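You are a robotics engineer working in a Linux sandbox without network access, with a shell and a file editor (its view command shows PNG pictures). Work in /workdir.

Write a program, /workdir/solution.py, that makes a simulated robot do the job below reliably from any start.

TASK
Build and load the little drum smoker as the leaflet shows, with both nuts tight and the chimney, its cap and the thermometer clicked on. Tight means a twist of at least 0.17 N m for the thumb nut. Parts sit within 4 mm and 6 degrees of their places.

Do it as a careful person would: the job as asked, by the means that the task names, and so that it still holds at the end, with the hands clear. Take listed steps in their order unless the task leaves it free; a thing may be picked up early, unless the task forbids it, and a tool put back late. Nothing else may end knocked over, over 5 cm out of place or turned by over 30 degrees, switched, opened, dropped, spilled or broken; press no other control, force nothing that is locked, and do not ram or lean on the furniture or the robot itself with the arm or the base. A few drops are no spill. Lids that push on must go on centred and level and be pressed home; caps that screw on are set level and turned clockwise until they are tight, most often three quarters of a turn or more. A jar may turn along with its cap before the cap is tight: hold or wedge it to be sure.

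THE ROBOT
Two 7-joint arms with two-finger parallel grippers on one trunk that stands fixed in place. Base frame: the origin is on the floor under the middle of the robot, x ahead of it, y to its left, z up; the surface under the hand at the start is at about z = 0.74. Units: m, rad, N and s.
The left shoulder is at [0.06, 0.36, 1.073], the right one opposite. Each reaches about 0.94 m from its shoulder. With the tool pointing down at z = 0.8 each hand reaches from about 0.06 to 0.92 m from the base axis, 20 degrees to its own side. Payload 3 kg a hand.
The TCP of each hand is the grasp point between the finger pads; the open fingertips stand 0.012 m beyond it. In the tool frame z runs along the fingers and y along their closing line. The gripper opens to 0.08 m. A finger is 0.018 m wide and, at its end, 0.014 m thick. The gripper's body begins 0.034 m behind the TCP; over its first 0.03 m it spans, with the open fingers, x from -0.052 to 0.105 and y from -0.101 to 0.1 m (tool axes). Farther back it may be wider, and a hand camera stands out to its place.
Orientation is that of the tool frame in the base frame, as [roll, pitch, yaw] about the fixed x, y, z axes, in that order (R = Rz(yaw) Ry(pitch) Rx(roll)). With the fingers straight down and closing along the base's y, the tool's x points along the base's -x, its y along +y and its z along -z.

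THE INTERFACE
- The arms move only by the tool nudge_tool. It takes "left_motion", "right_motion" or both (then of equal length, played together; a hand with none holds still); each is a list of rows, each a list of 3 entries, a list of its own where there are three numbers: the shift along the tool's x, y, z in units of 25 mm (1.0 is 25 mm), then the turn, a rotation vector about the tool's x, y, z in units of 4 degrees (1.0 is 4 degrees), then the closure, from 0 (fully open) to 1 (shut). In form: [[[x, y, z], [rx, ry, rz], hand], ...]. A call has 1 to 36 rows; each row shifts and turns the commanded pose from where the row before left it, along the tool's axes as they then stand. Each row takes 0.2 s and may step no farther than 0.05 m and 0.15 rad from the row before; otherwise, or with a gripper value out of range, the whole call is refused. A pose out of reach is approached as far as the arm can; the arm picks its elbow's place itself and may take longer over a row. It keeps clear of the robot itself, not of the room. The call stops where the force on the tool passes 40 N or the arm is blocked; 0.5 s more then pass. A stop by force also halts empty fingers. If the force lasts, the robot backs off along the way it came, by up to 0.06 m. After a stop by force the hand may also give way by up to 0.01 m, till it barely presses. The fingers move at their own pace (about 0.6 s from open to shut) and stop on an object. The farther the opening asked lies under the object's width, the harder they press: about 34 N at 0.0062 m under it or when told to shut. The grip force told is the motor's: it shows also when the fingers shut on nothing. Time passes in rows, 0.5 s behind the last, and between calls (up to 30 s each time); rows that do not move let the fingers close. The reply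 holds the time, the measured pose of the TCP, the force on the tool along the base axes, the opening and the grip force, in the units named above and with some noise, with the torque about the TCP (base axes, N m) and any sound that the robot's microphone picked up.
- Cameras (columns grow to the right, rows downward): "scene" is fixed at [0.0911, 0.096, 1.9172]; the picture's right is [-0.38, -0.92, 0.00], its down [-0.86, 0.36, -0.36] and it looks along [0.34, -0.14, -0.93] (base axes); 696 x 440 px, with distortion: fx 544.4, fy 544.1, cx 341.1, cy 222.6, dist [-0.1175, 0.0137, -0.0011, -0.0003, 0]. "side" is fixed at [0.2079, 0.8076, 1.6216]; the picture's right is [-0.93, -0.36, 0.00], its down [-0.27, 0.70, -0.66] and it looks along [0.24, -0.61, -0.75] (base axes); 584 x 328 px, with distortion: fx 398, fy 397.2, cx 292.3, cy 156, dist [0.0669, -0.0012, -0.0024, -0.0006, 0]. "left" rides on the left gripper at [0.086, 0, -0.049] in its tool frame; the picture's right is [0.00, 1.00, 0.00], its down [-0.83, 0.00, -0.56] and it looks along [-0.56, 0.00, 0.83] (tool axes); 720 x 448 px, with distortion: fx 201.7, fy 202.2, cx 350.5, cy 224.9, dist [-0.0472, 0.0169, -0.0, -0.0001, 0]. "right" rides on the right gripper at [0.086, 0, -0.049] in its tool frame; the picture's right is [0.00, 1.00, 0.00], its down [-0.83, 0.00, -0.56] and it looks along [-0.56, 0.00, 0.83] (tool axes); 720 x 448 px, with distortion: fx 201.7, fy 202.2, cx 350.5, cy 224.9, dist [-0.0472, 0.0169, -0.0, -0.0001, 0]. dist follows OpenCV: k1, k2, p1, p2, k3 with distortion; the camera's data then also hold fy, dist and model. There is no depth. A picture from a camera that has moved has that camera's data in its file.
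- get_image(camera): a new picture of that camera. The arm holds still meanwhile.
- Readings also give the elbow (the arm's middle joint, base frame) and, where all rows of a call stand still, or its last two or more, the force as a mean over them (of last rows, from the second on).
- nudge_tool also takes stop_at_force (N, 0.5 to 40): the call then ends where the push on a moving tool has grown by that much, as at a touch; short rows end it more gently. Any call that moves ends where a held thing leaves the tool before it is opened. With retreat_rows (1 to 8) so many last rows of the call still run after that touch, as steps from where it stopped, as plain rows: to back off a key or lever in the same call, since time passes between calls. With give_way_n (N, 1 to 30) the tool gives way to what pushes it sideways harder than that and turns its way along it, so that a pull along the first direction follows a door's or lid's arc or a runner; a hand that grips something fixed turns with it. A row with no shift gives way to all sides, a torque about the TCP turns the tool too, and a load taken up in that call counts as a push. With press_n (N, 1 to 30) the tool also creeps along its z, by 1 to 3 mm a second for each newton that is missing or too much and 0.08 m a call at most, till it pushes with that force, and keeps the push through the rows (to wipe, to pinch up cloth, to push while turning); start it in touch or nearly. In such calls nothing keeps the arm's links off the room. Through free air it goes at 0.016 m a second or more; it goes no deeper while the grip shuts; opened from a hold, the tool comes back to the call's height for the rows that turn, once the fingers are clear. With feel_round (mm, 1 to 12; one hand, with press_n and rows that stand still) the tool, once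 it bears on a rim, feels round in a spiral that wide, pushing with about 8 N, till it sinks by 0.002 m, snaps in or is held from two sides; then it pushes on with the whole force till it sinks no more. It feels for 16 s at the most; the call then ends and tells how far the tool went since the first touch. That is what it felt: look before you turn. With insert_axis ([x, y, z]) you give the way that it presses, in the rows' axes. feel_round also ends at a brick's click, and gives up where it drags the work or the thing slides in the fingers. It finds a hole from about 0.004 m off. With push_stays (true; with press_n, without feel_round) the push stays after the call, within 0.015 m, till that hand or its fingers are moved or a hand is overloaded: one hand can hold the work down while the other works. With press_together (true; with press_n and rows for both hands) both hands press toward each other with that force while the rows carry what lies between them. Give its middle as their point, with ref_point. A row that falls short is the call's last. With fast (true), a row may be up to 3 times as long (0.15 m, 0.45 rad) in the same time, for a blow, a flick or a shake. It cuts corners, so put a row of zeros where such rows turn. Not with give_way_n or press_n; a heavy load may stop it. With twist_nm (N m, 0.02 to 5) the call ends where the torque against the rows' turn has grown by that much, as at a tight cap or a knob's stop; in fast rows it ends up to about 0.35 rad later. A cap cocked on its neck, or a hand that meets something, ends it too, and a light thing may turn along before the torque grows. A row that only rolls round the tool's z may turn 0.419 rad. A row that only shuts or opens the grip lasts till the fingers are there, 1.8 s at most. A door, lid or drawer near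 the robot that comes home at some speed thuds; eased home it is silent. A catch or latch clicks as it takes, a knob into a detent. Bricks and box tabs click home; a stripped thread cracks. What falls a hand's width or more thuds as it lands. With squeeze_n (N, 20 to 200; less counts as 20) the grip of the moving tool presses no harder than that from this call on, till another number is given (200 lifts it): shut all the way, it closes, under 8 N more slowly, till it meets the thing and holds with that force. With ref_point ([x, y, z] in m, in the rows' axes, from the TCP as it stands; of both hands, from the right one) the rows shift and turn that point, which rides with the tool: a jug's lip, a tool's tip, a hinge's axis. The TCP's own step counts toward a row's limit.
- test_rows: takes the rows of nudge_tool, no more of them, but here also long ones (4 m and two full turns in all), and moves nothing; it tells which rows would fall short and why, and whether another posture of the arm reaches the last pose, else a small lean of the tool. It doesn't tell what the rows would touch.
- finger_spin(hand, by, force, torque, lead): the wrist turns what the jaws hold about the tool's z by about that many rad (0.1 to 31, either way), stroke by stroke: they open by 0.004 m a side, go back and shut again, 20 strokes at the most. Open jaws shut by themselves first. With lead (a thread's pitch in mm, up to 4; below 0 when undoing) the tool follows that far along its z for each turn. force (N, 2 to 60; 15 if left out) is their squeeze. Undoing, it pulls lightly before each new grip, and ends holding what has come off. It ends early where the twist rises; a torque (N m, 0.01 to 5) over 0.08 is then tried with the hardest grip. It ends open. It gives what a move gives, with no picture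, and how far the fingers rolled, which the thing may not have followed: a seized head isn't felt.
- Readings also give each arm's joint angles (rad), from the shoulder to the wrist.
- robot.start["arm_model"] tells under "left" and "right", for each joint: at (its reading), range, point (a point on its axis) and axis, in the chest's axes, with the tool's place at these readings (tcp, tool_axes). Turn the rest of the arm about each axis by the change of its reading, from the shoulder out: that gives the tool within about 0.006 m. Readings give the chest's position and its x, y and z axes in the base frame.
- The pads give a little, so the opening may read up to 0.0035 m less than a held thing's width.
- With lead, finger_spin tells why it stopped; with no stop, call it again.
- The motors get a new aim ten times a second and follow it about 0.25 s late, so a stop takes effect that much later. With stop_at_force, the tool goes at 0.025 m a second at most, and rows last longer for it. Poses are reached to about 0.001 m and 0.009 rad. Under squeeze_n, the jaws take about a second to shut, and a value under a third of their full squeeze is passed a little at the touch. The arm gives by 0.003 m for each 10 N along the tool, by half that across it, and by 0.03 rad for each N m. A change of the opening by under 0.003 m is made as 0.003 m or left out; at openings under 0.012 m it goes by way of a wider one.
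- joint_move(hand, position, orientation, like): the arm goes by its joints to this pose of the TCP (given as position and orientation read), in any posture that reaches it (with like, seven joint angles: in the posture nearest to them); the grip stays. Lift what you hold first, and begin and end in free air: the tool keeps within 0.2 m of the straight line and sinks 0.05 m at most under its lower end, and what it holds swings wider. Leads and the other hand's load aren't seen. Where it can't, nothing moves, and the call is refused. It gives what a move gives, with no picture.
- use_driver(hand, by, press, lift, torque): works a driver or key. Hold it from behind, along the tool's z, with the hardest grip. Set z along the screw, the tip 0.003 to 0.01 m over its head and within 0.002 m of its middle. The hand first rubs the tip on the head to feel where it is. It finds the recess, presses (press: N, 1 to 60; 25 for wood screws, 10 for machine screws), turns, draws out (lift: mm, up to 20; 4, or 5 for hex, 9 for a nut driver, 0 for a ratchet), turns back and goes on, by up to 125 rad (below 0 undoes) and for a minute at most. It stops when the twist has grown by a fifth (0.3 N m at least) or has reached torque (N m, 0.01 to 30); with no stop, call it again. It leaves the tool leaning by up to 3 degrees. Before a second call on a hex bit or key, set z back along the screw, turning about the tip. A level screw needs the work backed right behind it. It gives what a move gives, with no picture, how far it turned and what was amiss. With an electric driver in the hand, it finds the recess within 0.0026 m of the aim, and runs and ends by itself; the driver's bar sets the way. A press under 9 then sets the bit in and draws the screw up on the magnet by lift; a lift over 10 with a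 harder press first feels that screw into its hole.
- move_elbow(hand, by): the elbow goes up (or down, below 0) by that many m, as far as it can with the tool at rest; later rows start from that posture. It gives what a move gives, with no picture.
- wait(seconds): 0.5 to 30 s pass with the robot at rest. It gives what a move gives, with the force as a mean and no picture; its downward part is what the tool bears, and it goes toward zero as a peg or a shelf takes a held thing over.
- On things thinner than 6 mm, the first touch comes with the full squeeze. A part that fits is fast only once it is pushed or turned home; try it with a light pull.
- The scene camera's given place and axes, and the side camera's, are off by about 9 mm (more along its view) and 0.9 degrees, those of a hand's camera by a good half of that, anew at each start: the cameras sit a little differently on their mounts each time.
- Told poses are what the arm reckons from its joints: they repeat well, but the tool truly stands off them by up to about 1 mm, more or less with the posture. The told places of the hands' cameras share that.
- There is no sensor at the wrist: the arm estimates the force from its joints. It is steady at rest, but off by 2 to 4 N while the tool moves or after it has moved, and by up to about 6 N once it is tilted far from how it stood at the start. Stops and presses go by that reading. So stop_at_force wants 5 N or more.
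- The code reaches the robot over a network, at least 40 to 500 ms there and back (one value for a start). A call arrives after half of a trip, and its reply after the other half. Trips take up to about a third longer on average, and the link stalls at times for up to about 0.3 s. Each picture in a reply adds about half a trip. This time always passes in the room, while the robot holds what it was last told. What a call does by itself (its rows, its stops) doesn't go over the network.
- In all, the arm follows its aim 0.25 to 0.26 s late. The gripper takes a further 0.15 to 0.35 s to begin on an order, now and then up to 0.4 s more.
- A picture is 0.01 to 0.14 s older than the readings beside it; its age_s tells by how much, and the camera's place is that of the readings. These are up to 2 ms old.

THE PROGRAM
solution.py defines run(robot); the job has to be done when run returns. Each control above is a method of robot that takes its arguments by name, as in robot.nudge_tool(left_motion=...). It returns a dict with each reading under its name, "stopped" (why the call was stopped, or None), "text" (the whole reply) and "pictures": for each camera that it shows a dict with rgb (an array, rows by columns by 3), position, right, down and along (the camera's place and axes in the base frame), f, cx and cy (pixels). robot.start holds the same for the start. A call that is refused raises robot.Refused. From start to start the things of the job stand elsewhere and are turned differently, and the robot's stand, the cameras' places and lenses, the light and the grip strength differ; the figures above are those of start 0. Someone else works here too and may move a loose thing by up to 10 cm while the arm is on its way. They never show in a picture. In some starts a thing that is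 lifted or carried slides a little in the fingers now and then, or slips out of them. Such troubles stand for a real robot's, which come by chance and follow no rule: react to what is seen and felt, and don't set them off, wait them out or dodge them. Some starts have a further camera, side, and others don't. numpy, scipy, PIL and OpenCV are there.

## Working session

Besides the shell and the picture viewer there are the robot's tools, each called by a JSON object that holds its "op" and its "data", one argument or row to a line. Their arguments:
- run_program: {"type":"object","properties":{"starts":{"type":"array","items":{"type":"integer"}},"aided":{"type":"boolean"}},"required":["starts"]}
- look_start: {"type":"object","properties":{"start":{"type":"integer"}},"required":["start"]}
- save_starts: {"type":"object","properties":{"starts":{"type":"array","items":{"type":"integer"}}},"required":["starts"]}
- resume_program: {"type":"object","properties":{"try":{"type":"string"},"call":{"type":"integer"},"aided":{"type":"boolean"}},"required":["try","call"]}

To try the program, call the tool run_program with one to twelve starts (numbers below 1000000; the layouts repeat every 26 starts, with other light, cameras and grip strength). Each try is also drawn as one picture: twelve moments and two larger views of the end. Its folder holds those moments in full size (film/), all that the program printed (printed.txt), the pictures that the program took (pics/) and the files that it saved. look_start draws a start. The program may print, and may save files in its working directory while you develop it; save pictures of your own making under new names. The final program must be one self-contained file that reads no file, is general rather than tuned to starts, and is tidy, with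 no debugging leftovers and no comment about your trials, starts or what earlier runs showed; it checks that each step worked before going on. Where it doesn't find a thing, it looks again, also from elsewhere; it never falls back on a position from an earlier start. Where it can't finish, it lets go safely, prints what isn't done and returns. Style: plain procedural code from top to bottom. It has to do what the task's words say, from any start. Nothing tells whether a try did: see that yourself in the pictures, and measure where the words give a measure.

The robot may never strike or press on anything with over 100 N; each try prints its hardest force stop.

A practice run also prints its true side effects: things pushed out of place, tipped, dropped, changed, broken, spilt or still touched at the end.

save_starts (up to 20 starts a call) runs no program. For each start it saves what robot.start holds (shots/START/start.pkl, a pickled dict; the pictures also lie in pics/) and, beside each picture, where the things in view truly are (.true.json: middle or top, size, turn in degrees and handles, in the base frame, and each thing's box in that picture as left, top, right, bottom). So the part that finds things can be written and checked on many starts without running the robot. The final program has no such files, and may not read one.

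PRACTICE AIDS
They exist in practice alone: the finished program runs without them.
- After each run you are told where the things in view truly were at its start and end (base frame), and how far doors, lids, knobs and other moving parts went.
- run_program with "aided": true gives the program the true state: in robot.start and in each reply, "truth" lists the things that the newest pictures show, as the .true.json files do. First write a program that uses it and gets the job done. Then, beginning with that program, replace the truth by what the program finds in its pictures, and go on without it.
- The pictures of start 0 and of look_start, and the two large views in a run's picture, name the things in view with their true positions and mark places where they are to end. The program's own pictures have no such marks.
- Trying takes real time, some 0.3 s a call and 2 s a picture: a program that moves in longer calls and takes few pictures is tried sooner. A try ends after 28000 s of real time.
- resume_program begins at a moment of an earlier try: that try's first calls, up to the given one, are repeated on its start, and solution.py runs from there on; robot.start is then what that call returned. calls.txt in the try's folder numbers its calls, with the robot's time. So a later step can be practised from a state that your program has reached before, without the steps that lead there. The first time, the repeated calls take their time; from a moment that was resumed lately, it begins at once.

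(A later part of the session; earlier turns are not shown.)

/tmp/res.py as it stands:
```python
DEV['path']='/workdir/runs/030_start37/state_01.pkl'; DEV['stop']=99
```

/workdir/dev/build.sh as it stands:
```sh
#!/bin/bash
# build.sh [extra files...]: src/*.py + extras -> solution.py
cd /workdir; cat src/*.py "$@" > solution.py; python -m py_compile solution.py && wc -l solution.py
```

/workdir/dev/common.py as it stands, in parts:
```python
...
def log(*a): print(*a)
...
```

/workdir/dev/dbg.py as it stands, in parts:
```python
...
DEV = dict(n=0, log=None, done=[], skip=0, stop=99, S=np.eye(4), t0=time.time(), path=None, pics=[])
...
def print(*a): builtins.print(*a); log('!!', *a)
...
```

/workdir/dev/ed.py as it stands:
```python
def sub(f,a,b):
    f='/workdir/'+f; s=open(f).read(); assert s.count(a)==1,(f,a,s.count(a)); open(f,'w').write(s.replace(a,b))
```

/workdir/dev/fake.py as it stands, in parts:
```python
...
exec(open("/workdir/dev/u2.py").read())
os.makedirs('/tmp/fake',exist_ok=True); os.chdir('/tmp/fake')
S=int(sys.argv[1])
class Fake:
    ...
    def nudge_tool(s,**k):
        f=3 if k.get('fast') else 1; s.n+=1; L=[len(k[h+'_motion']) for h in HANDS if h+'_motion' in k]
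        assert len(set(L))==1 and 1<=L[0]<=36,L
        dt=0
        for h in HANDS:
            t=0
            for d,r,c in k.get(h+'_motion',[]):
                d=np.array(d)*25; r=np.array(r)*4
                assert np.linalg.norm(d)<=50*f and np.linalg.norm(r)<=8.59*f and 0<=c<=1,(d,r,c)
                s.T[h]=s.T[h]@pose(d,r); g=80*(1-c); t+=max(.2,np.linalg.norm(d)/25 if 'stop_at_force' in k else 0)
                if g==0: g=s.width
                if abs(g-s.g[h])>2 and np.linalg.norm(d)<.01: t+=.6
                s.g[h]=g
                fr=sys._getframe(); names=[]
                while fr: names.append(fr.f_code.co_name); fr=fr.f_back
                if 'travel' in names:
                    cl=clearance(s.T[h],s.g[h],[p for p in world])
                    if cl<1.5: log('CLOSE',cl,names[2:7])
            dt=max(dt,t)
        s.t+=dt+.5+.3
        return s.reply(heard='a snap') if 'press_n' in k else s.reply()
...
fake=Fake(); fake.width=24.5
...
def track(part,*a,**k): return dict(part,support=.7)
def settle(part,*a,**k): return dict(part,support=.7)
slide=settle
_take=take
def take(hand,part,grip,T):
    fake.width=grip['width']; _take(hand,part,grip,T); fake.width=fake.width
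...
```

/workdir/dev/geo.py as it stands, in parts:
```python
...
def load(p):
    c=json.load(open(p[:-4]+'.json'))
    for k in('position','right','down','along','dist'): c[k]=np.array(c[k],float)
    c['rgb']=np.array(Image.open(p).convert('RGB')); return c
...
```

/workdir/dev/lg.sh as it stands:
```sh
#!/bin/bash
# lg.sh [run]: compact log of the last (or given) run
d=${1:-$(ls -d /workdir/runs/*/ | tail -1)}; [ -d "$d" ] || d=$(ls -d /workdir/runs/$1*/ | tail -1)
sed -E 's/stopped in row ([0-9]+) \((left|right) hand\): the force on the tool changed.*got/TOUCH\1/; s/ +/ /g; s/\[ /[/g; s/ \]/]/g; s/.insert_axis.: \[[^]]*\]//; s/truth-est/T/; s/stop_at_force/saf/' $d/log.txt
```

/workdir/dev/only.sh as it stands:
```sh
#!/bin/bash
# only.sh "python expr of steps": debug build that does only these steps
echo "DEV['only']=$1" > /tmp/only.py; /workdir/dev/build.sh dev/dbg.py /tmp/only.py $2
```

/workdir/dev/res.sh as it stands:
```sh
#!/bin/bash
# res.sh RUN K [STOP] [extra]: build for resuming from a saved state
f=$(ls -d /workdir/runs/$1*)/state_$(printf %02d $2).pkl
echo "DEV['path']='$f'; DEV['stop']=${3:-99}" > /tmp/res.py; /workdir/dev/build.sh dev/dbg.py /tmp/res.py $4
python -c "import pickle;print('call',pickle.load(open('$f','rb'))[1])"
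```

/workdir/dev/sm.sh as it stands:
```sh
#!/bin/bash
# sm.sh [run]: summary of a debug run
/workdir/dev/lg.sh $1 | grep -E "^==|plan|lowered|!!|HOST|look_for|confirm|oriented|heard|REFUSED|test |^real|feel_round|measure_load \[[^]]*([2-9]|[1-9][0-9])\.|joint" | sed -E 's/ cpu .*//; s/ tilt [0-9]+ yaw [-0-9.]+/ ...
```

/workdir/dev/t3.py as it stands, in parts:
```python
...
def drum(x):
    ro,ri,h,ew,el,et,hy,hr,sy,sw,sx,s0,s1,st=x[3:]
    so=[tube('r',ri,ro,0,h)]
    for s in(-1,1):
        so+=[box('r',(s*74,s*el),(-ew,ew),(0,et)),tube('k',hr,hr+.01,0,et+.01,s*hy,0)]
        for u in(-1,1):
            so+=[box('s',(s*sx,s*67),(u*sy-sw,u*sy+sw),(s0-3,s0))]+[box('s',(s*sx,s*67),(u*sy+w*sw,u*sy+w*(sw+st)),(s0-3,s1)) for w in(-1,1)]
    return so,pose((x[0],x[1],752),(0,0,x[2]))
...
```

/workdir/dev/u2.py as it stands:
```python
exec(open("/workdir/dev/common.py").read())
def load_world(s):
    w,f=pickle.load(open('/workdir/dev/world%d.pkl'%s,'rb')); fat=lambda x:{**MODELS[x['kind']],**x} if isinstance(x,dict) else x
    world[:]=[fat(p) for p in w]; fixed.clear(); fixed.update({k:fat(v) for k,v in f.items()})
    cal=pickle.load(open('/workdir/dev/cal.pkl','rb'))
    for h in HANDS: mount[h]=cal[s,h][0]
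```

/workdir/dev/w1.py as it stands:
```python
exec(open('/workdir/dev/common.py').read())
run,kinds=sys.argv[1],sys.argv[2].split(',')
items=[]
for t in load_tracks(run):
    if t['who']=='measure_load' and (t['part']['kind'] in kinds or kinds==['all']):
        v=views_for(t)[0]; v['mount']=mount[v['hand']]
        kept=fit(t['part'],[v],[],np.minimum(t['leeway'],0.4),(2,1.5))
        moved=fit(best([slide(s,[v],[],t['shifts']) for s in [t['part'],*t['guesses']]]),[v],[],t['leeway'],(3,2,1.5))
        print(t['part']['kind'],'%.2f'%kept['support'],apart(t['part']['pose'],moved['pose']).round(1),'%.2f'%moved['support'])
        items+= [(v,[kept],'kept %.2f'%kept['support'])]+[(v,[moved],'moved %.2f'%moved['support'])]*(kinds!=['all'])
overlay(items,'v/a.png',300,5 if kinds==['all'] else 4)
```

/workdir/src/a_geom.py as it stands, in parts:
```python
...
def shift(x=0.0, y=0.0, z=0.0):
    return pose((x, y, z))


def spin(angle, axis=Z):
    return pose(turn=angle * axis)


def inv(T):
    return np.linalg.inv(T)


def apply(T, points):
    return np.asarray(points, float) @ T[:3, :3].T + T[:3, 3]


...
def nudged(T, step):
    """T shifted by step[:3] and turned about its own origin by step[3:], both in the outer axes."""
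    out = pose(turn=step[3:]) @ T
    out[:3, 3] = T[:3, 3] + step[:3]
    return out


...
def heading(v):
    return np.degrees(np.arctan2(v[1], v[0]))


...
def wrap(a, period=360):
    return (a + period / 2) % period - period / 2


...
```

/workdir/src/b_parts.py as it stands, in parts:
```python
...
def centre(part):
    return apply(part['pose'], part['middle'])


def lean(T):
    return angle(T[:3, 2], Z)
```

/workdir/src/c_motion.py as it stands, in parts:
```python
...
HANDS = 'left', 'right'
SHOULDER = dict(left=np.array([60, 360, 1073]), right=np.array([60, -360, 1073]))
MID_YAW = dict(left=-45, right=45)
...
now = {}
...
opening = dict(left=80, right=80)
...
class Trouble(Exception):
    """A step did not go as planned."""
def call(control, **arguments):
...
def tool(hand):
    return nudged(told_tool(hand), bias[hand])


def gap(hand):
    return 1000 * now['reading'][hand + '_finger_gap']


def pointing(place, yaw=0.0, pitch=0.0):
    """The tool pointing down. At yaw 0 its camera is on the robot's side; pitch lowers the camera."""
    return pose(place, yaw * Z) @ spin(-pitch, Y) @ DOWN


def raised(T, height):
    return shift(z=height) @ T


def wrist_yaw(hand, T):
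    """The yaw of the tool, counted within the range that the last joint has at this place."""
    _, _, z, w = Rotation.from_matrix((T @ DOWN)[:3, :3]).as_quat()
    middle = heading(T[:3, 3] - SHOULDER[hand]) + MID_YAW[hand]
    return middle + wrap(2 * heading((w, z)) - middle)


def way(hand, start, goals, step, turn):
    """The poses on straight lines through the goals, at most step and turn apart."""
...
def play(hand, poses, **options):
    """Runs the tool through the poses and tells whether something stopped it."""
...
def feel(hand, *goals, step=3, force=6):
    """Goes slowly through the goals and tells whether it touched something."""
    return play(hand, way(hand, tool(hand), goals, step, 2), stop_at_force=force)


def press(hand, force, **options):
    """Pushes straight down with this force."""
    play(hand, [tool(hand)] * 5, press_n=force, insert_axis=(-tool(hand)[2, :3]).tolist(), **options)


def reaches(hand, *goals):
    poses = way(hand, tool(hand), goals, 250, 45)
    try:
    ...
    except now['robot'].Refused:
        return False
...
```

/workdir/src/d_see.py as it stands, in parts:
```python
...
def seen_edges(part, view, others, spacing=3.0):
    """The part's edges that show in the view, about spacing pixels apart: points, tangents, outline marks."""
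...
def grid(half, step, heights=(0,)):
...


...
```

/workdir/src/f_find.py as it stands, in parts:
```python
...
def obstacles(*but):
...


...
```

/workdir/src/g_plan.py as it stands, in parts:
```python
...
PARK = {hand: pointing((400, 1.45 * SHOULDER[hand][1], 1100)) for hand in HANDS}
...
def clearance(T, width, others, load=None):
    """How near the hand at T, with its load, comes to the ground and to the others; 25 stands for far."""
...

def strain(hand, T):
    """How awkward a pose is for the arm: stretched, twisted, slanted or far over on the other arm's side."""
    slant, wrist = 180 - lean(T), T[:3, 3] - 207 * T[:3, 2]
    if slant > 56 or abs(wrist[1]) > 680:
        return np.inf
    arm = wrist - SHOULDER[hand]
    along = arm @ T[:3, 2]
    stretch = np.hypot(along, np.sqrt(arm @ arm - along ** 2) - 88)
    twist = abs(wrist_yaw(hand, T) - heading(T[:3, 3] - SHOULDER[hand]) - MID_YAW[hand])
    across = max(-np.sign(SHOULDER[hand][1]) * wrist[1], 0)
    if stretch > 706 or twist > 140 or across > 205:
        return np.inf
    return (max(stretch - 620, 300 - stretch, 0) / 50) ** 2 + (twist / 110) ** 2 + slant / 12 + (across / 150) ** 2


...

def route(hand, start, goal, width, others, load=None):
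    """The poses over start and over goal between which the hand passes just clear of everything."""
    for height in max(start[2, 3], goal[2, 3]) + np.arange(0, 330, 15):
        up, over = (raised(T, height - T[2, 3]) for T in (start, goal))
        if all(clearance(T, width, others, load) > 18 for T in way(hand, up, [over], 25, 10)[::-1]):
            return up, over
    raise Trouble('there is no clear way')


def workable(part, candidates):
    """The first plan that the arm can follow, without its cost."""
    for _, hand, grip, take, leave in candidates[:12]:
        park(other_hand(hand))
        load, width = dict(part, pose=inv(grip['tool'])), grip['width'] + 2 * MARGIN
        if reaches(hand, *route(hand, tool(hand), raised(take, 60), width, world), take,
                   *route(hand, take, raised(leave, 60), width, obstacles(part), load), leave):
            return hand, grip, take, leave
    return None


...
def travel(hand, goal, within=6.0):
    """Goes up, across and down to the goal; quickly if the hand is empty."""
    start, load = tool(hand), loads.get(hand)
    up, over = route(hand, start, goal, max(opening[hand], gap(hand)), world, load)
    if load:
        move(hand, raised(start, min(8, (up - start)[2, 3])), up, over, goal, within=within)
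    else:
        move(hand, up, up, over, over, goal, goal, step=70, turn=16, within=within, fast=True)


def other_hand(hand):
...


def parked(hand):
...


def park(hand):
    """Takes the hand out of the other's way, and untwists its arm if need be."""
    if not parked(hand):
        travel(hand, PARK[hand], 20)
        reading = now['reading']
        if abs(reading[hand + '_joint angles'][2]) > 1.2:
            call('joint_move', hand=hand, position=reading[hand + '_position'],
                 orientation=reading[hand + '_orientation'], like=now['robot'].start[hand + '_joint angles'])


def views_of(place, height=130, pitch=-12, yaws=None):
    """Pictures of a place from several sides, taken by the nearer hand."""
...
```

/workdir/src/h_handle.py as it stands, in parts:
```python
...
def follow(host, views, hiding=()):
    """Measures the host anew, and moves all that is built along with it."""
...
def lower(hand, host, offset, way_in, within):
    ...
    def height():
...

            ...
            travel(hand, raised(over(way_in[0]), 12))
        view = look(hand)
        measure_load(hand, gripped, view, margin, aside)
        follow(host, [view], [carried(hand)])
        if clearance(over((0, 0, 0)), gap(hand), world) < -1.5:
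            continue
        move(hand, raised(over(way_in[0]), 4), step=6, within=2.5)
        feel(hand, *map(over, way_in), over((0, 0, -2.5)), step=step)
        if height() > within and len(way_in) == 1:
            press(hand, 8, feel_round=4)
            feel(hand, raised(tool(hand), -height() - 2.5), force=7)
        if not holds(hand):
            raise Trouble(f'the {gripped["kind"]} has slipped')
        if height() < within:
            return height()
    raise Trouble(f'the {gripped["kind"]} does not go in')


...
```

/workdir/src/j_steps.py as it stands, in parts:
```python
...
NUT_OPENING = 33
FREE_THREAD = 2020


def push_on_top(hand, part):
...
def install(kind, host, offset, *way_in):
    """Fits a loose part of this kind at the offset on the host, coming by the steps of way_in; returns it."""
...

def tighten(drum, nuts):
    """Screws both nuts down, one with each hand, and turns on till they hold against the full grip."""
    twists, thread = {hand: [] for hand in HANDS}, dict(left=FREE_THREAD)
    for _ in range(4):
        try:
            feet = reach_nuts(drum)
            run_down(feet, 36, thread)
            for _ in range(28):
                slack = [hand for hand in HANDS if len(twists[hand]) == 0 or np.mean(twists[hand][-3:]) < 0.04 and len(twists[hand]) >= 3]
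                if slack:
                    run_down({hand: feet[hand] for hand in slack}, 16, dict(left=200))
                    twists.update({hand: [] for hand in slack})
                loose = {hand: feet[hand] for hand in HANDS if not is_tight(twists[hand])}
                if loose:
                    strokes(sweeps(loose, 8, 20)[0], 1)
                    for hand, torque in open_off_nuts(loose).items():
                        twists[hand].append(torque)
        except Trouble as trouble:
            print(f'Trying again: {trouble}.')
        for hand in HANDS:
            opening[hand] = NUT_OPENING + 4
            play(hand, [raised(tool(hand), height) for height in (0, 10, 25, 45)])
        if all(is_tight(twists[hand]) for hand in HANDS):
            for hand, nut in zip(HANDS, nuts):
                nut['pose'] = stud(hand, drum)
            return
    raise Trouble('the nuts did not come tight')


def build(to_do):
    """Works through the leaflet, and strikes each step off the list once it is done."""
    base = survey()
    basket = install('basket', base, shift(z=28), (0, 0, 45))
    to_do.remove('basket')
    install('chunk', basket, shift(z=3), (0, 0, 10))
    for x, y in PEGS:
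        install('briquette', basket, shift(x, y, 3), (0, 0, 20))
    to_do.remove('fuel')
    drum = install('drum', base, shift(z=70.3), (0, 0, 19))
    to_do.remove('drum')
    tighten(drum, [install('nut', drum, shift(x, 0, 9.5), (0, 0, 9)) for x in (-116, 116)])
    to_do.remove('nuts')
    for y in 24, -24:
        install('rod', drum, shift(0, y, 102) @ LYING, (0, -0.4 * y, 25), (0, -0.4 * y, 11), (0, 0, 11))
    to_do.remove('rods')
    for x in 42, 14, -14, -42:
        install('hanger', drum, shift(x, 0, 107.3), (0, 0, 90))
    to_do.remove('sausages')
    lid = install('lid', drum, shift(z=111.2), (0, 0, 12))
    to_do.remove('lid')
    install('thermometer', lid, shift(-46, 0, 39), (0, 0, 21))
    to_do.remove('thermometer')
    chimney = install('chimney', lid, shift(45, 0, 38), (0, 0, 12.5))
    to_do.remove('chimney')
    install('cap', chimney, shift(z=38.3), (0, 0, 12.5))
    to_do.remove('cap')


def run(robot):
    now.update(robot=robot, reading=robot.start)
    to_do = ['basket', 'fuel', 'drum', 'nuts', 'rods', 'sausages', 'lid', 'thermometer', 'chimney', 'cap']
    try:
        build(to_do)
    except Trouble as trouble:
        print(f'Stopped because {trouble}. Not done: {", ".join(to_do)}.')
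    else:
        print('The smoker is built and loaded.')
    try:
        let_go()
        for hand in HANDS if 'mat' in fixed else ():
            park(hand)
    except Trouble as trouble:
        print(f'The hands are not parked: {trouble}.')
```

```bash
cd /workdir; dev/lg.sh | sed -n '/== 18 /,/== 20/p' | cut -c1-420 | grep -v " pic "; python dev/w1.py 032 chimney,thermometer
```

```text
== 18 install thermometer
63 t146/10 r nudge 16 {'fast': True} [676.6 -266.8 348.5] y0 l0.1 F [-0.8 1. -1.] Mz0.00 gap 33.9/0 q3 -0.8 
 plan thermometer [-189. -154.1 0.4] l57.0 y65.9 s0.46 STOPOVER left [-21. 0. 32.2] pitch 80 cpu 12.4
65 t149/4 l nudge 11 {'fast': True} [-205.2 -151.6 95.6] y-30 l26.8 F [-1.7 1.3 2.6] Mz-0.17 gap 24.2/0 q3 0.7 
 take [0.1 -0. 0.1 -0. 0. -0.] thermometer [-189. -154.1 0.5] l57.0 y39.7 s0.53 
67 t153/6 l nudge 14 {'saf': 9} [-205.5 -152.7 35.4] y-30 l26.6 F [-0.7 0.7 3.7] Mz-0.23 gap 24.2/0 q3 0.6 
68 t154/4 l nudge 1 [-205.5 -152.7 35.7] y-30 l26.7 F [-0.8 1. 4.] Mz-0.23 gap 12.1/31 q3 0.6 
69 t160/14 l nudge 25 [100.2 -131.4 51.6] y-169 l35.9 F [0.9 1.2 1.2] Mz-0.07 gap 12.1/31 q3 0.8 
70 t162/5 l nudge 5 {'saf': 6} [101. -130.9 34.1] y-169 l35.9 F [1. 0.1 3.] Mz-0.03 gap 12.1/31 q3 0.8 TOUCH5 
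71 t164/6 l nudge 6 [101.1 -130.8 98.7] y-168 l35.6 F [-0.3 1.3 0.8] Mz-0.15 gap 19.9/0 q3 0.7 
 plan thermometer [84. -119.7 0.9] l57.1 y-43.4 s0.53 left [-2. 0. 33.] pitch 45 cpu 1.6
73 t169/5 l nudge 13 {'fast': True} [111.2 -120.4 81.1] y-90 l12.1 F [0. -0.4 0.1] Mz0.01 gap 47.2/0 q3 0.7 
 take [-1.6 2. 0. -0. 0. 2.2] thermometer [82. -121.3 0.9] l57.0 y-87.8 s0.52 
75 t173/5 l nudge 14 {'saf': 9} [108.5 -120.1 20.2] y-88 l12.0 F [-2.1 -1. 1.2] Mz-0.06 gap 47.2/0 q3 0.6 
76 t174/3 l nudge 1 [108.5 -120.2 20.2] y-88 l12.0 F [-2. -0.9 1.1] Mz-0.06 gap 34.7/31 q3 0.6 
77 t178/13 l nudge 17 [-48.2 -2.2 286.7] y-75 l45.0 F [0.8 -0.5 0.3] Mz-0.27 gap 34.7/31 q3 0.9 
 measure_load [-0. 0. 0.1 0. 0.1 0.] thermometer [-46.6 -1.8 254.2] l0.2 y-75.0 s0.49 
 follow [-0.6 -0.5 1. 0. 0. 0.1] lid [0. -1.4 182.5] l0.2 y-89.9 s0.74 T[-0.3 0.7 -0.1] tilt 0 yaw -90.0
79 t180/7 l nudge 2 [-48.3 -2.1 279.5] y-75 l45.3 F [-0.7 0.6 0.2] Mz-0.21 gap 34.7/31 q3 0.9 
80 t182/11 l nudge 10 {'saf': 6} [-47.8 -1.6 266.6] y-75 l44.9 F [0. -0.5 0.4] Mz-0.19 gap 34.7/31 q3 0.9 TOUCH7 
 lowered 12.2
81 t183/10 l nudge 5 {'press_n': 15} [-48. -1.6 260.1] y-75 l44.9 F [-0.7 -1. 10.3] Mz-0.15 gap 34.7/31 q3 0.9 
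82 t185/10 l nudge 5 {'press_n': 22} [-48.3 -1.8 255.2] y-75 l45.2 F [-2.2 -1.2 20.1] Mz-0.13 gap 34.7/31 q3 0.9 {'heard': 'snap'}
83 t187/8 l nudge 6 [-47.7 -2. 312.3] y-75 l45.0 F [-0.8 0.1 -1.1] Mz-0.02 gap 42.5/0 q3 0.9 
 confirm [0.1 -0. 0.5 0.1 0.1 -0.] thermometer [-45.9 -1.4 222.] l0.3 y-89.9 s0.58 
## saved 18 at call 84 real 442 cpu 85
== 19 install chimney
85 t190/5 l nudge 11 {'fast': True} [-367.3 -269. 350.2] y0 l0.3 F [1.1 -0.9 0.4] Mz-0.17 gap 42.5/0 q3 0.7 
86 t196/10 r nudge 15 {'fast': True} [297.6 -241.4 61.3] y-74 l12.0 F [0.4 -1.7 0.4] Mz0.02 gap 80.0/0 q3 2.2 
88 t201/10 r nudge 16 {'fast': True} [297.6 -239.3 62.1] y97 l12.1 F [-0.2 1.9 0.2] Mz-0.05 gap 80.0/0 q3 1.9 
 oriented chimney [273.4 -242.7 14.8] l90.2 y93.9 s0.65 [0.1 -1. -0.]
 plan chimney [273.4 -242.7 14.8] l90.2 y93.9 s0.65 STOPOVER right [4.5 0. 24.] pitch 90 cpu 7.8
91 t211/4 r nudge 6 {'fast': True} [297.3 -239.9 79.3] y97 l0.3 F [-0.4 -0.2 0.9] Mz0.08 gap 41.0/0 q3 1.8 
 take [0.1 0.2 0.1 -0.1 -0. -0.1] chimney [273.2 -242.6 14.9] l90.1 y-88.5 s0.61 
93 t214/6 r nudge 14 {'saf': 9} [297.1 -240. 18.6] y97 l0.2 F [0.4 1.6 0.5] Mz0.11 gap 41.0/0 q3 2.1 
94 t215/5 r nudge 1 [297.1 -240. 18.6] y97 l0.2 F [0.1 1.8 0.4] Mz0.11 gap 28.1/31 q3 2.1 
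95 t220/16 r nudge 18 [74.1 -138.6 37.2] y-0 l0.3 F [0.6 0.6 -0.6] Mz0.09 gap 28.1/31 q3 2.0 
96 t222/6 r nudge 6 {'saf': 6} [75. -138.2 19.] y-0 l0.4 F [0.6 0.6 0.4] Mz0.03 gap 28.1/31 q3 2.0 TOUCH6 
97 t224/8 r nudge 6 [75.5 -139. 84.3] y-0 l0.3 F [0.5 0.4 0.2] Mz-0.08 gap 37.1/0 q3 1.9 
 plan chimney [75. -114.2 15.2] l89.7 y-45.4 s0.61 right [-4.5 0. 36.] pitch 45 cpu 1.3
99 t230/8 r nudge 19 {'fast': True} [74.3 -150.6 79.8] y180 l44.7 F [0.1 1.9 1.7] Mz-0.24 gap 41.0/0 q3 2.2 
 take [-0.2 -0.1 -0. 0. -0. 0.] chimney [75.1 -114.4 15.2] l89.8 y132.3 s0.54 
101 t234/5 r nudge 13 {'saf': 9} [74.9 -149.9 19.5] y180 l44.9 F [-0.3 1.6 3.] Mz-0.20 gap 41.0/0 q3 2.3 
102 t235/7 r nudge 1 [75.1 -149.8 19.3] y180 l44.9 F [-0.8 1.6 2.3] Mz-0.18 gap 28.1/31 q3 2.3 
103 t240/21 r nudge 24 [49.6 -1.8 280.8] y90 l45.1 F [-0.2 2.3 0.8] Mz-0.21 gap 28.1/31 q3 2.3 
 measure_load [0.1 -0.1 -0.2 -0. -0.1 -0.] chimney [45.1 -0.9 245.6] l0.5 y90.3 s0.59 
 follow [1.1 1.6 0.2 -0. -0. 0.3] lid [-1.5 -0.3 182.8] l0.1 y-89.6 s0.72 T[-1.4 0.1 -0.3] tilt 0 yaw -90.0
105 t241/4 r nudge 2 [47.2 -0.2 271.5] y90 l44.7 F [-0.3 2.1 0.6] Mz-0.16 gap 28.1/31 q3 2.3 
106 t243/8 r nudge 7 {'saf': 6} [47. -0.2 264.8] y90 l44.6 F [0.5 1.3 1.3] Mz-0.14 gap 28.1/31 q3 2.3 TOUCH5 
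107 t259/155 r nudge 5 {'press_n': 8, 'feel_round': 4} [57.1 1.3 256.9] y92 l45.3 F [3.2 8.2 7.4] Mz-0.24 gap 28.1/31 q3 2.3 {'the right tool went since the first touch': [0.0015, -0.0095, -0.0003]}
108 t260/8 r nudge 2 {'saf': 7} [56.7 1.3 256.8] y92 l45.4 F [2.9 8.3 13.9] Mz-0.24 gap 28.1/31 q3 2.3 
 lowered 0.8
109 t262/11 r nudge 5 {'press_n': 15} [57.1 1.2 256.7] y92 l45.4 F [2.5 7.8 13.4] Mz-0.25 gap 28.1/32 q3 2.3 
110 t263/13 r nudge 5 {'press_n': 22} [57.9 1.7 255.9] y92 l45.5 F [3.4 6. 21.5] Mz-0.19 gap 28.1/32 q3 2.3 {'heard': 'snap'}
111 t265/6 r nudge 6 [58.2 0.3 309.] y91 l44.6 F [1.8 2.6 0.7] Mz-0.07 gap 37.1/0 q3 2.2 
 confirm [0.3 -0. -0.2 -0. 0.1 -0.] chimney [43.5 0.3 220.5] l0.2 y-89.6 s0.53 
## saved 19 at call 112 real 797 cpu 96
== 20 install cap
thermometer 0.49 [-0.  -0.   0.1  0.3  1.4 -0. ] 0.51
chimney 0.59 [ 0.  -0.1 -0.2 -0.1 -0.3 -0. ] 0.59
```

View /workdir/v/a.png

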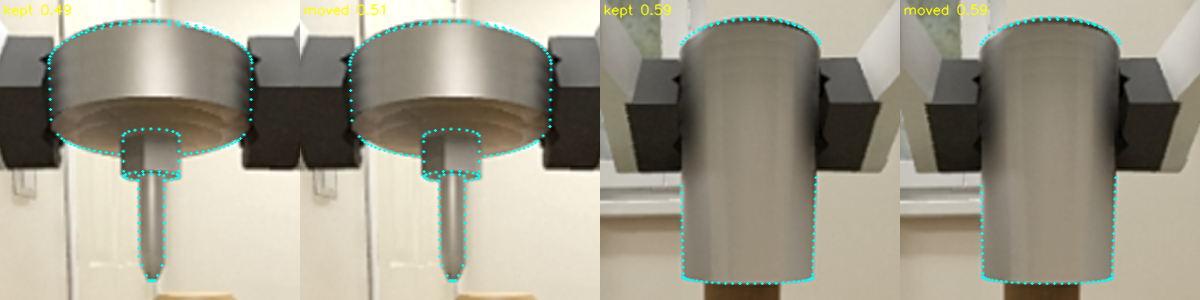

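```bash
cd /workdir; python - <<'EOF'
exec(open('/workdir/dev/ed.py').read())
sub('src/h_handle.py','''        if height() > within and len(way_in) == 1:
            press(hand, 8, feel_round=4)
            feel(hand, raised(tool(hand), -height() - 2.5), force=7)
''','''        for search in {}, dict(feel_round=4):
            if height() > within and len(way_in) == 1:
                press(hand, 8, **search)
''')
sub('src/j_steps.py','''def build(to_do):''','''def square_lid(drum, lid, left, right):
    """Sees by its left and right fittings whether the lid has turned on the drum, and turns it back by its knob."""
    for _ in range(4):
        views = views_of(centre(lid), 120, yaws=(-75, 75))
        follow(drum, views)
        ends = [centre(track(part, views, obstacles(part), grid(16, 2), (5, 5, 0.4, 0.1, 0.1, 0.01), margin=0))
                for part in (left, right)]
        yaw = heading(ends[1] - ends[0])
        turn = wrap(yaw - heading(drum['pose'][:3, 0]))
        if abs(turn) < 2.5:
            return
        knob = apply(drum['pose'], (0, 0, LID_HEIGHT + 61))
        hand, T = min(itertools.product(HANDS, (pointing(knob, yaw), pointing(knob, yaw + 180))),
                      key=lambda choice: strain(*choice))
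        park(other_hand(hand))
        opening[hand] = 38
        travel(hand, raised(T, 40))
        if not feel(hand, T):
            opening[hand], T = 0, nudged(T, np.r_[0, 0, 0, -turn * Z])
            play(hand, [tool(hand), raised(tool(hand), 1.5), raised(T, 1.5), T])
        opening[hand] = 38
        play(hand, [raised(tool(hand), height) for height in (0, 10, 25, 45)])
    raise Trouble('the lid does not sit square')


def build(to_do):''')
sub('src/j_steps.py','''    lid = install('lid', drum, shift(z=111.2), (0, 0, 12))
    to_do.remove('lid')
    install('thermometer',''','''    lid = install('lid', drum, shift(z=LID_HEIGHT), (0, 0, 12))
    to_do.remove('lid')
    thermometer = install('thermometer',''')
sub('src/j_steps.py','''    install('cap', chimney, shift(z=38.3), (0, 0, 12.5))
    to_do.remove('cap')
''','''    cap = install('cap', chimney, shift(z=38.3), (0, 0, 12.5))
    to_do.remove('cap')
    square_lid(drum, lid, thermometer, cap)
''')
sub('src/j_steps.py',"FREE_THREAD = 2020\n","FREE_THREAD = 2020\nLID_HEIGHT = 111.2\n")
sub('src/j_steps.py',"""    to_do = ['basket', 'fuel', 'drum', 'nuts', 'rods', 'sausages', 'lid', 'thermometer', 'chimney', 'cap']""",
"""    to_do = ['basket', 'fuel', 'drum', 'nuts', 'rods', 'sausages', 'lid', 'thermometer', 'chimney', 'cap', 'last check']""")
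sub('src/j_steps.py',"    square_lid(drum, lid, thermometer, cap)\n","    square_lid(drum, lid, thermometer, cap)\n    to_do.remove('last check')\n")
sub('dev/u4.py',"'cap'])","'cap', 'last check'])")
sub('dev/u4.py',"def tighten(","square_lid=lambda *a:0\ndef tighten(")
sub('dev/fake.py',"slide=settle\n","slide=settle\ndef seen_edges(*a): return np.zeros((99,3)),\n")
EOF
cd dev; timeout 500 python fake.py 12 | tail -3; tail -8 /tmp/fake/log.txt | cut -c1-200; cd ..; cat > /tmp/x.py <<'EOF'
DEV['only']={7,17,18,19,20}
EOF
dev/res.sh 032 20 99 /tmp/x.py
```

```text
The smoker is built and loaded.
691.2999999999997 214 65
278 pic left
   follow [ 0.  0.  0.  0.  0. -0.] drum [-0.  -0.  70.3] l0.2 y-90.1 s0.70 
   square_lid [ 0.  0.  0.  0.  0. -0.] thermometer [-46.   -0.  220.5] l0.2 y-90.1 s0.70 
   square_lid [ 0.  0.  0.  0.  0. -0.] cap [ 45.   -0.  257.8] l0.2 y-90.1 s0.70 
!! The smoker is built and loaded.
279 t691/0 l nudge 12 {'fast': True} [-366.5 -267.8  347.3] y-0 l0.0 F [0 0 0] Mz0.00 gap 80.0/0 q3 0.0  
real 67 cpu 64
!! 691.2999999999997 214 65
1671 solution.py
call 125
```

```bash
cd /workdir; cat > /tmp/x.py <<'EOF'
_inst=install
def install(kind,host,offset,*w): return _inst(kind,host,offset@spin(6) if kind=='lid' else offset,*w)
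EOF
dev/only.sh "set(range(21))" /tmp/x.py
```

```text
1672 solution.py
```

{"op": "run_program", "data": {
  "starts": [50],
  "aided": true
}}

```text
start 50: the program ran to its end; ended at 230 s after 94 calls; force stops 0; side effects: none; picture: runs/033_start50/film.png
truly, at the start (base frame, m): charcoal basket middle [0.555, -0.355, 0.762], turned -90.0 degrees; briquette middle [0.785, -0.223, 0.769], turned -111.0 degrees; briquette middle [0.72, -0.183, 0.769], turned -9.0 degrees; briquette middle [0.641, -0.223, 0.769], turned 9.0 degrees; briquette middle [0.509, -0.135, 0.769], turned -108.0 degrees; hickory chunk middle [0.481, -0.191, 0.771], turned -69.0 degrees; smoker drum middle [0.657, 0.469, 0.811], turned -170.0 degrees; hanging rod middle [0.511, 0.07, 0.767], turned -90.0 degrees; hanging rod middle [0.566, 0.07, 0.767], turned -90.0 degrees; sausage hanger middle [0.637, 0.21, 0.817], turned 0.0 degrees; sausage hanger middle [0.677, 0.21, 0.817], turned 0.0 degrees; sausage hanger middle [0.717, 0.21, 0.817], turned 0.0 degrees; sausage hanger middle [0.757, 0.21, 0.817], turned 0.0 degrees; smoker lid middle [0.732, -0.35, 0.785], turned -90.0 degrees; thumb nut middle [0.564, -0.157, 0.763], turned 154.0 degrees; thumb nut middle [0.498, -0.078, 0.763], turned 76.0 degrees
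truly, at the end (base frame, m): charcoal basket middle [0.717, 0.006, 0.79], turned -90.0 degrees; briquette middle [0.76, 0.006, 0.8], turned -171.0 degrees; briquette middle [0.718, -0.035, 0.8], turned -8.0 degrees; briquette middle [0.641, -0.223, 0.769], turned 9.0 degrees; briquette middle [0.509, -0.135, 0.769], turned -108.0 degrees; hickory chunk middle [0.718, 0.007, 0.802], turned -69.0 degrees; smoker drum middle [0.657, 0.469, 0.811], turned -170.0 degrees; hanging rod middle [0.511, 0.07, 0.767], turned -90.0 degrees; hanging rod middle [0.566, 0.07, 0.767], turned -90.0 degrees; sausage hanger middle [0.637, 0.21, 0.817], turned 0.0 degrees; sausage hanger middle [0.677, 0.21, 0.817], turned 0.0 degrees; sausage hanger middle [0.717, 0.21, 0.817], turned 0.0 degrees; sausage hanger middle [0.757, 0.21, 0.817], turned 0.0 degrees; smoker lid middle [0.732, -0.35, 0.785], turned -90.0 degrees; thumb nut middle [0.564, -0.157, 0.763], turned 154.0 degrees; thumb nut middle [0.498, -0.078, 0.763], turned 76.0 degrees
Trying again: the right hand fell short.
Trying again: the right hand fell short.
Trying again: the right hand fell short.
Trying again: the right hand fell short.
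Trying again: the right hand fell short.
Trying again: the right hand fell short.
Trying again: the right hand fell short.
Trying again: the right hand fell short.
Trying again: the right hand fell short.
Trying again: the right hand fell short.
Stopped because the briquette could not be fitted. Not done: fuel, drum, nuts, rods, sausages, lid, thermometer, chimney, cap, last check.
The hands are not parked: the right hand fell short.
```

```bash
cd /workdir; dev/sm.sh | cut -c1-700
```

```text
0 :
1 basket: | plan [359.9 -162. -1.3] l0.5 y89.8 s0.64 T[0.3 0.9 1.4] right [0. 0. 17.] pitch 0 | lowered -0.5 | confirm [0. 0.3 -0.2 -0.1 0.2 0.] s0.64 T[-1.4 0.4 1.2]
2 chunk: | plan [195.4 -236.2 -0.4] l0.6 y-90.0 s0.79 T[0.4 0.2 0.8] right [0. 0. 29.] pitch 0 | lowered 0.8 | confirm [-0.3 0.3 2.3 -0.6 0.2 0.] s0.64 T[-0.1 0.8 -0.8]
3 briquette: | plan [188. 2.4 1.] l0.0 y-90.0 s0.88 T[0.8 1.2 -0.2] right [0. 0. 27.] pitch 0 | lowered 1.6 | confirm [0.8 2.1 0.5 0.6 0.1 -0.] s0.77 T[-0.7 -0.7 0.9]
4 briquette: | plan [228.7 68.1 -0.1] l0.0 y-90.0 s0.83 T[0.2 1.9 0.9] right [0. 0. 27.] pitch 0 | lowered 0.7 | confirm [0.1 0.1 0.1 -0.1 0. 0.] s0.54 T[-1.1 0.7 0.4]
5 briquette: |!! Trying again: the right hand fell short. |!! Trying again: the right hand fell short. |!! Trying again: the right hand fell short. |!! Trying again: the right hand fell short. |!! Trying again: the right hand fell short. |!! Trying again: the right hand fell short. |!! Trying again: the right hand fell short. |!! Trying again: the right hand fell short. |!! Trying again: the right hand fell short. |!! Trying again: the right hand fell short. |!! Stopped because the briquette could not be fitted. Not done: fuel, drum, nuts, rods, sausages, lid, thermometer, chimney, cap, last check. |!! The hands are not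 parked: the right hand fell short. |real 392
```

```bash
cd /workdir; dev/lg.sh | sed -n '/== 4 /,$p' | cut -c1-260 | head -34; tail -5 runs/033*/calls.txt | cut -c1-300; python - <<'EOF'
import pickle
st=pickle.load(open('/workdir/shots/24/start.pkl','rb'))
for j in st['arm_model']['right']['joints'] if 'joints' in st['arm_model']['right'] else [st['arm_model']['right']]: print(j)
print([k for k in st])
EOF
```

```text
== 4 install briquette
 plan briquette [228.7 68.1 -0.1] l0.0 y-90.0 s0.83 T[0.2 1.9 0.9] tilt 0 yaw -111.0 right [0. 0. 27.] pitch 0 cpu 3.5
74 t149/2 r nudge 8 {'fast': True} [229.4 68.1 86.6] y60 l0.1 F [-0.1 0. -0.3] Mz0.15 gap 44.1/0 q3 0.2 
75 pic right
 take [1.1 2.3 0.1 0. -0. 0.] briquette [226.4 69.2 0.] l0.0 y60.0 s0.92 T[-0.9 -0.4 0.9] tilt 0 yaw -111.0
76 t153/2 r nudge 13 {'saf': 9} [225.4 69.6 27.6] y60 l0.1 F [-1.4 0.1 -1.1] Mz0.18 gap 44.1/0 q3 0.2 
77 t154/3 r nudge 1 [225.5 69.5 27.4] y60 l0.1 F [-1.3 0.2 -1.1] Mz0.18 gap 32.1/34 q3 0.2 
78 t158/6 r nudge 12 [-2.3 44.1 88.8] y0 l0.1 F [-0.7 -0.2 -1.1] Mz0.02 gap 32.1/34 q3 0.0 
79 pic right
 measure_load [-0. -0.1 -0.2 -0.1 -0. -0.] briquette [-1.2 43.7 62.3] l0.1 y0.1 s0.52 T[-0.8 0.9 0.7] tilt 0 yaw -170.0
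 follow [1. -0.5 1. 0. -0. -0.1] basket [-1.4 1.9 28.5] l0.1 y-90.2 s0.68 T[-2. 0.7 0.2] tilt 0 yaw -90.0
80 t159/2 r nudge 2 [-0.8 44.7 83.2] y-0 l0.1 F [-0.2 -0.4 -1.3] Mz0.12 gap 32.1/34 q3 0.0 
81 t162/5 r nudge 10 {'saf': 6} [-1.7 45.2 59.4] y-0 l0.1 F [0.9 0.9 -0.8] Mz0.20 gap 32.1/34 q3 0.0 TOUCH10 
 lowered 0.7
82 t164/4 r nudge 6 [-1.7 45.1 124.5] y-0 l0.5 F [-1.5 -0.1 -0.3] Mz0.13 gap 40.1/0 q3 0.0 
83 pic right
 confirm [0.1 0.1 0.1 -0.1 0. 0.] briquette [-1.5 44. 31.5] l0.2 y-90.2 s0.54 T[-1.1 0.7 0.4] tilt 0 yaw -171.0
## saved 04 at call 83 real 291 cpu 68
== 5 install briquette
84 t172/6 r nudge 18 {'fast': True} [-1.6 43.4 274.6] y-0 l0.2 F [-1.8 -0.3 -0.2] Mz0.12 gap 40.1/0 q3 0.0 {'right hand out of reach, approached as far as the arm can': 'row 3 (row 3: the arm is stretched; short by 0.019 m and 0.0 rad)'}
!! Trying again: the right hand fell short.
85 t179/4 r nudge 16 {'fast': True} [0.2 41.2 285.8] y-0 l0.2 F [-1. -0.7 0.7] Mz0.17 gap 40.1/0 q3 0.0 {'right hand out of reach, approached as far as the arm can': 'row 1 (row 1: the arm is stretched; short by 0.026 m and 0.0 rad)'}
!! Trying again: the right hand fell short.
86 t185/4 r nudge 15 {'fast': True} [1.4 39.5 296.] y-0 l0.2 F [-1.1 -1.7 0.9] Mz0.13 gap 40.1/0 q3 0.0 {'right hand out of reach, approached as far as the arm can': 'row 1 (row 1: the arm is stretched; short by 0.054 m and 0.0 rad)'}
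!! Trying again: the right hand fell short.
87 t191/4 r nudge 15 {'fast': True} [1.5 38.7 301.] y-0 l0.3 F [-1.1 -0.7 0.6] Mz0.15 gap 40.1/0 q3 0.0 {'right hand out of reach, approached as far as the arm can': 'row 1 (row 1: the arm is stretched; short by 0.048 m and 0.0 rad)'}
!! Trying again: the right hand fell short.
88 t197/4 r nudge 15 {'fast': True} [2.2 37.7 305.2] y-0 l0.3 F [-1.1 -0.2 0.6] Mz0.10 gap 40.1/0 q3 0.0 {'right hand out of reach, approached as far as the arm can': 'row 1 (row 1: the arm is stretched; short by 0.044 m and 0.0 rad)'}
!! Trying again: the right hand fell short.
89 t203/5 r nudge 15 {'fast': True} [2.4 36.8 309.4] y-0 l0.3 F [-2.2 0. -0.6] Mz0.05 gap 40.1/0 q3 0.0 {'right hand out of reach, approached as far as the arm can': 'row 1 (row 1: the arm is stretched; short by 0.04 m and 0.0 rad)'}
!! Trying again: the right hand fell short.
90 t210/5 r nudge 15 {'fast': True} [3.2 36.5 313.7] y-0 l0.3 F [-2.5 -1.1 -0.1] Mz0.00 gap 40.1/0 q3 0.0 {'right hand out of reach, approached as far as the arm can': 'row 1 (row 1: the arm is stretched; short by 0.035 m and 0.0 rad)'}
!! Trying again: the right hand fell short.
91 t216/4 r nudge 15 {'fast': True} [4.3 35.4 316.8] y-0 l0.3 F [-1. -0.1 0.7] Mz0.03 gap 40.1/0 q3 0.0 {'right hand out of reach, approached as far as the arm can': 'row 1 (row 1: the arm is stretched; short by 0.033 m and 0.0 rad)'}
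90 210.1 s nudge_tool
91 216.3 s nudge_tool
92 222.7 s nudge_tool
93 228.8 s nudge_tool
94 229.6 s nudge_tool
{'at': [-0.08325, -0.14818, 0.011, 2.19545, 0.00105, 1.0938, -0.07418], 'range': [[-2.86234, 2.86234], [-1.72788, 1.72788], [-2.86234, 2.86234], [0.10472, 3.03687], [-2.86234, 2.86234], [-0.57596, 3.12414], [-3.64774, 2.07694]], 'point': [[0.06, -0.36, 0.0], [0.06, -0.36, 0.0], [0.0135, -0.3561, 0.3125], [0.0949, -0.362, 0.3247], [0.4729, -0.3895, 0.222], [0.4729, -0.3895, 0.222], [0.5608, -0.396, 0.115]], 'axis': [[0.0, 0.0, 1.0], [0.0831, 0.9965, 0.0], [-0.1472, 0.0123, 0.989], [0.0722, 0.9974, -0.0016], [0.8863, -0.0649, -0.4585], [0.0727, 0.9974, -0.0007], [0.0005, -0.0007, -1.0]], 'slides': [False, False, False, False, False, False, False], 'tcp': [0.5608, -0.3961, 0.015], 'tool_axes': [[-1.0, -0.0014, -0.0005], [-0.0014, 1.0, -0.0007], [0.0005, -0.0007, -1.0]]}
['stopped', 'text', 'clock', 'left_position', 'left_orientation', 'left_wrist_force', 'left_torque', 'left_finger_gap', 'left_finger_force', 'left_joint angles', 'left_elbow', 'right_position', 'right_orientation', 'right_wrist_force', 'right_torque', 'right_finger_gap', 'right_finger_force', 'right_joint angles', 'right_elbow', 'chest position', 'chest axes', 'pictures', 'arm_model']
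```

```bash
cd /workdir; python - <<'EOF'
exec(open('/workdir/dev/ed.py').read())
sub('src/g_plan.py','''def strain(hand, T):
    """How awkward a pose is for the arm: stretched, twisted, slanted or far over on the other arm's side."""
    slant, wrist = 180 - lean(T), T[:3, 3] - 207 * T[:3, 2]
    if slant > 56 or abs(wrist[1]) > 680:
        return np.inf
    arm = wrist - SHOULDER[hand]
    along = arm @ T[:3, 2]
    stretch = np.hypot(along, np.sqrt(arm @ arm - along ** 2) - 88)
    twist = abs(wrist_yaw(hand, T) - heading(T[:3, 3] - SHOULDER[hand]) - MID_YAW[hand])
    across = max(-np.sign(SHOULDER[hand][1]) * wrist[1], 0)
    if stretch > 706 or twist > 140 or across > 205:
        return np.inf
    return (max(stretch - 620, 300 - stretch, 0) / 50) ** 2 + (twist / 110) ** 2 + slant / 12 + (across / 150) ** 2
''','''def stretch(hand, T):
    """How far the upper arm and the forearm together have to span; they can span 720."""
    x, y, z = apply(inv(T), SHOULDER[hand])
    return np.hypot(z + 207, np.hypot(x, y) - 88)


def strain(hand, T):
    """How awkward a pose is for the arm: stretched, twisted, slanted or far over on the other arm's side."""
    slant, wrist = 180 - lean(T), T[:3, 3] - 207 * T[:3, 2]
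    if slant > 56 or abs(wrist[1]) > 680:
        return np.inf
    span = stretch(hand, T)
    twist = abs(wrist_yaw(hand, T) - heading(T[:3, 3] - SHOULDER[hand]) - MID_YAW[hand])
    across = max(-np.sign(SHOULDER[hand][1]) * wrist[1], 0)
    if span > 706 or twist > 140 or across > 205:
        return np.inf
    return (max(span - 620, 300 - span, 0) / 50) ** 2 + (twist / 110) ** 2 + slant / 12 + (across / 150) ** 2
''')
sub('src/g_plan.py','''def route(hand, start, goal, width, others, load=None):
    """The poses over start and over goal between which the hand passes just clear of everything."""
    for height in max(start[2, 3], goal[2, 3]) + np.arange(0, 330, 15):
        up, over = (raised(T, height - T[2, 3]) for T in (start, goal))
        if all(clearance(T, width, others, load) > 18 for T in way(hand, up, [over], 25, 10)[::-1]):
            return up, over
    raise Trouble('there is no clear way')
''','''def lifted(hand, T, height):
    """T raised to this height, or as near it as the arm reaches."""
    rises = np.arange(height - T[2, 3], 0, -5)
    return raised(T, next((rise for rise in rises if stretch(hand, raised(T, rise)) < 713), 0))


def route(hand, start, goal, width, others, load=None):
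    """The poses over start and over goal between which the hand passes just clear of everything, if there are any."""
    for room, extra in itertools.product((18, 8), range(0, 330, 15)):
        up, over = (lifted(hand, T, max(start[2, 3], goal[2, 3]) + extra) for T in (start, goal))
        if all(clearance(T, width, others, load) > room for T in way(hand, up, [over], 25, 10)[::-1]):
            return up, over
    return None
''')
sub('src/g_plan.py','''        if reaches(hand, *route(hand, tool(hand), raised(take, 60), width, world), take,
                   *route(hand, take, raised(leave, 60), width, obstacles(part), load), leave):
''','''        there = route(hand, tool(hand), raised(take, 60), width, world)
        onward = route(hand, take, raised(leave, 60), width, obstacles(part), load)
        if there and onward and reaches(hand, *there, take, *onward, leave):
''')
sub('src/g_plan.py','''    up, over = route(hand, start, goal, max(opening[hand], gap(hand)), world, load)
    if load:''','''    ends = route(hand, start, goal, max(opening[hand], gap(hand)), world, load)
    if not ends:
        raise Trouble(f'the {hand} hand has no clear way')
    up, over = ends
    if load:''')
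sub('src/g_plan.py','''    if not parked(hand):
        travel(hand, PARK[hand], 20)
        reading = now['reading']
        if abs(reading[hand + '_joint angles'][2]) > 1.2:
            call('joint_move', hand=hand, position=reading[hand + '_position'],
                 orientation=reading[hand + '_orientation'], like=now['robot'].start[hand + '_joint angles'])
''','''    if parked(hand):
        return
    try:
        travel(hand, PARK[hand], 20)
    except Trouble:
        if clearance(raised(tool(hand), -50), 80, world) < 20:
            raise
    if not parked(hand) or abs(now['reading'][hand + '_joint angles'][2]) > 1.2:
        call('joint_move', hand=hand, position=(PARK[hand][:3, 3] / 1000).tolist(), orientation=[np.pi, 0, np.pi],
             like=now['robot'].start[hand + '_joint angles'])
''')
sub('dev/fake.py',"                if 'travel' in names:\n","""                if stretch(h,s.T[h])>716 or stretch(h,s.T[h])<215: print('SHORT',s.n,h,round(stretch(h,s.T[h])),names[2:7])
                tw=wrist_yaw(h,s.T[h])-heading(s.T[h][:3,3]-SHOULDER[h])-MID_YAW[h]
                if abs(tw)>155: print('TWIST',s.n,h,round(tw),names[2:7])
                if 'travel' in names:
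""")
sub('dev/fake.py',"log('CLOSE'","print('CLOSE'")
sub('dev/fake.py',"os.makedirs('/tmp/fake',exist_ok=True); os.chdir('/tmp/fake')","os.makedirs('/tmp/fake'+sys.argv[1],exist_ok=True); os.chdir('/tmp/fake'+sys.argv[1])")
EOF
python - <<'EOF'
exec(open('/workdir/dev/common.py').read())
print(Rotation.from_euler('xyz',[np.pi,0,np.pi]).as_matrix().round(2), PARK['left'])
EOF
cd dev; time (for s in 24 12 3 9; do echo $s; done | xargs -P2 -I{} sh -c 'python fake.py {} 2>&1 | sed "s/^/{}: /" | awk "NR<12" | cut -c1-150')
```

```text
[[-1.  0.  0.]
 [ 0.  1.  0.]
 [ 0.  0. -1.]] [[  -1.    0.    0.  400.]
 [   0.    1.    0.  522.]
 [  -0.    0.   -1. 1100.]
 [   0.    0.    0.    1.]]
24: The smoker is built and loaded.
24: 654.9000000000001 200 63
12: The smoker is built and loaded.
12: 691.0999999999997 214 65
9: The smoker is built and loaded.
9: 644.6999999999998 198 63
3: The smoker is built and loaded.
3: 685.6999999999998 212 65
real	2m45.165s
user	5m0.919s
sys	0m0.367s
```

```bash
cd /workdir; dev/res.sh 033 4 99 /tmp/x.py; (cd dev; for s in 0 2 5 7 11 13 17 21; do nice -n 19 python fake.py $s 2>&1 | sed "s/^/$s: /" | awk "NR<8" | cut -c1-150; done > /tmp/fakes.txt &)
```

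```text
1690 solution.py
call 83
```

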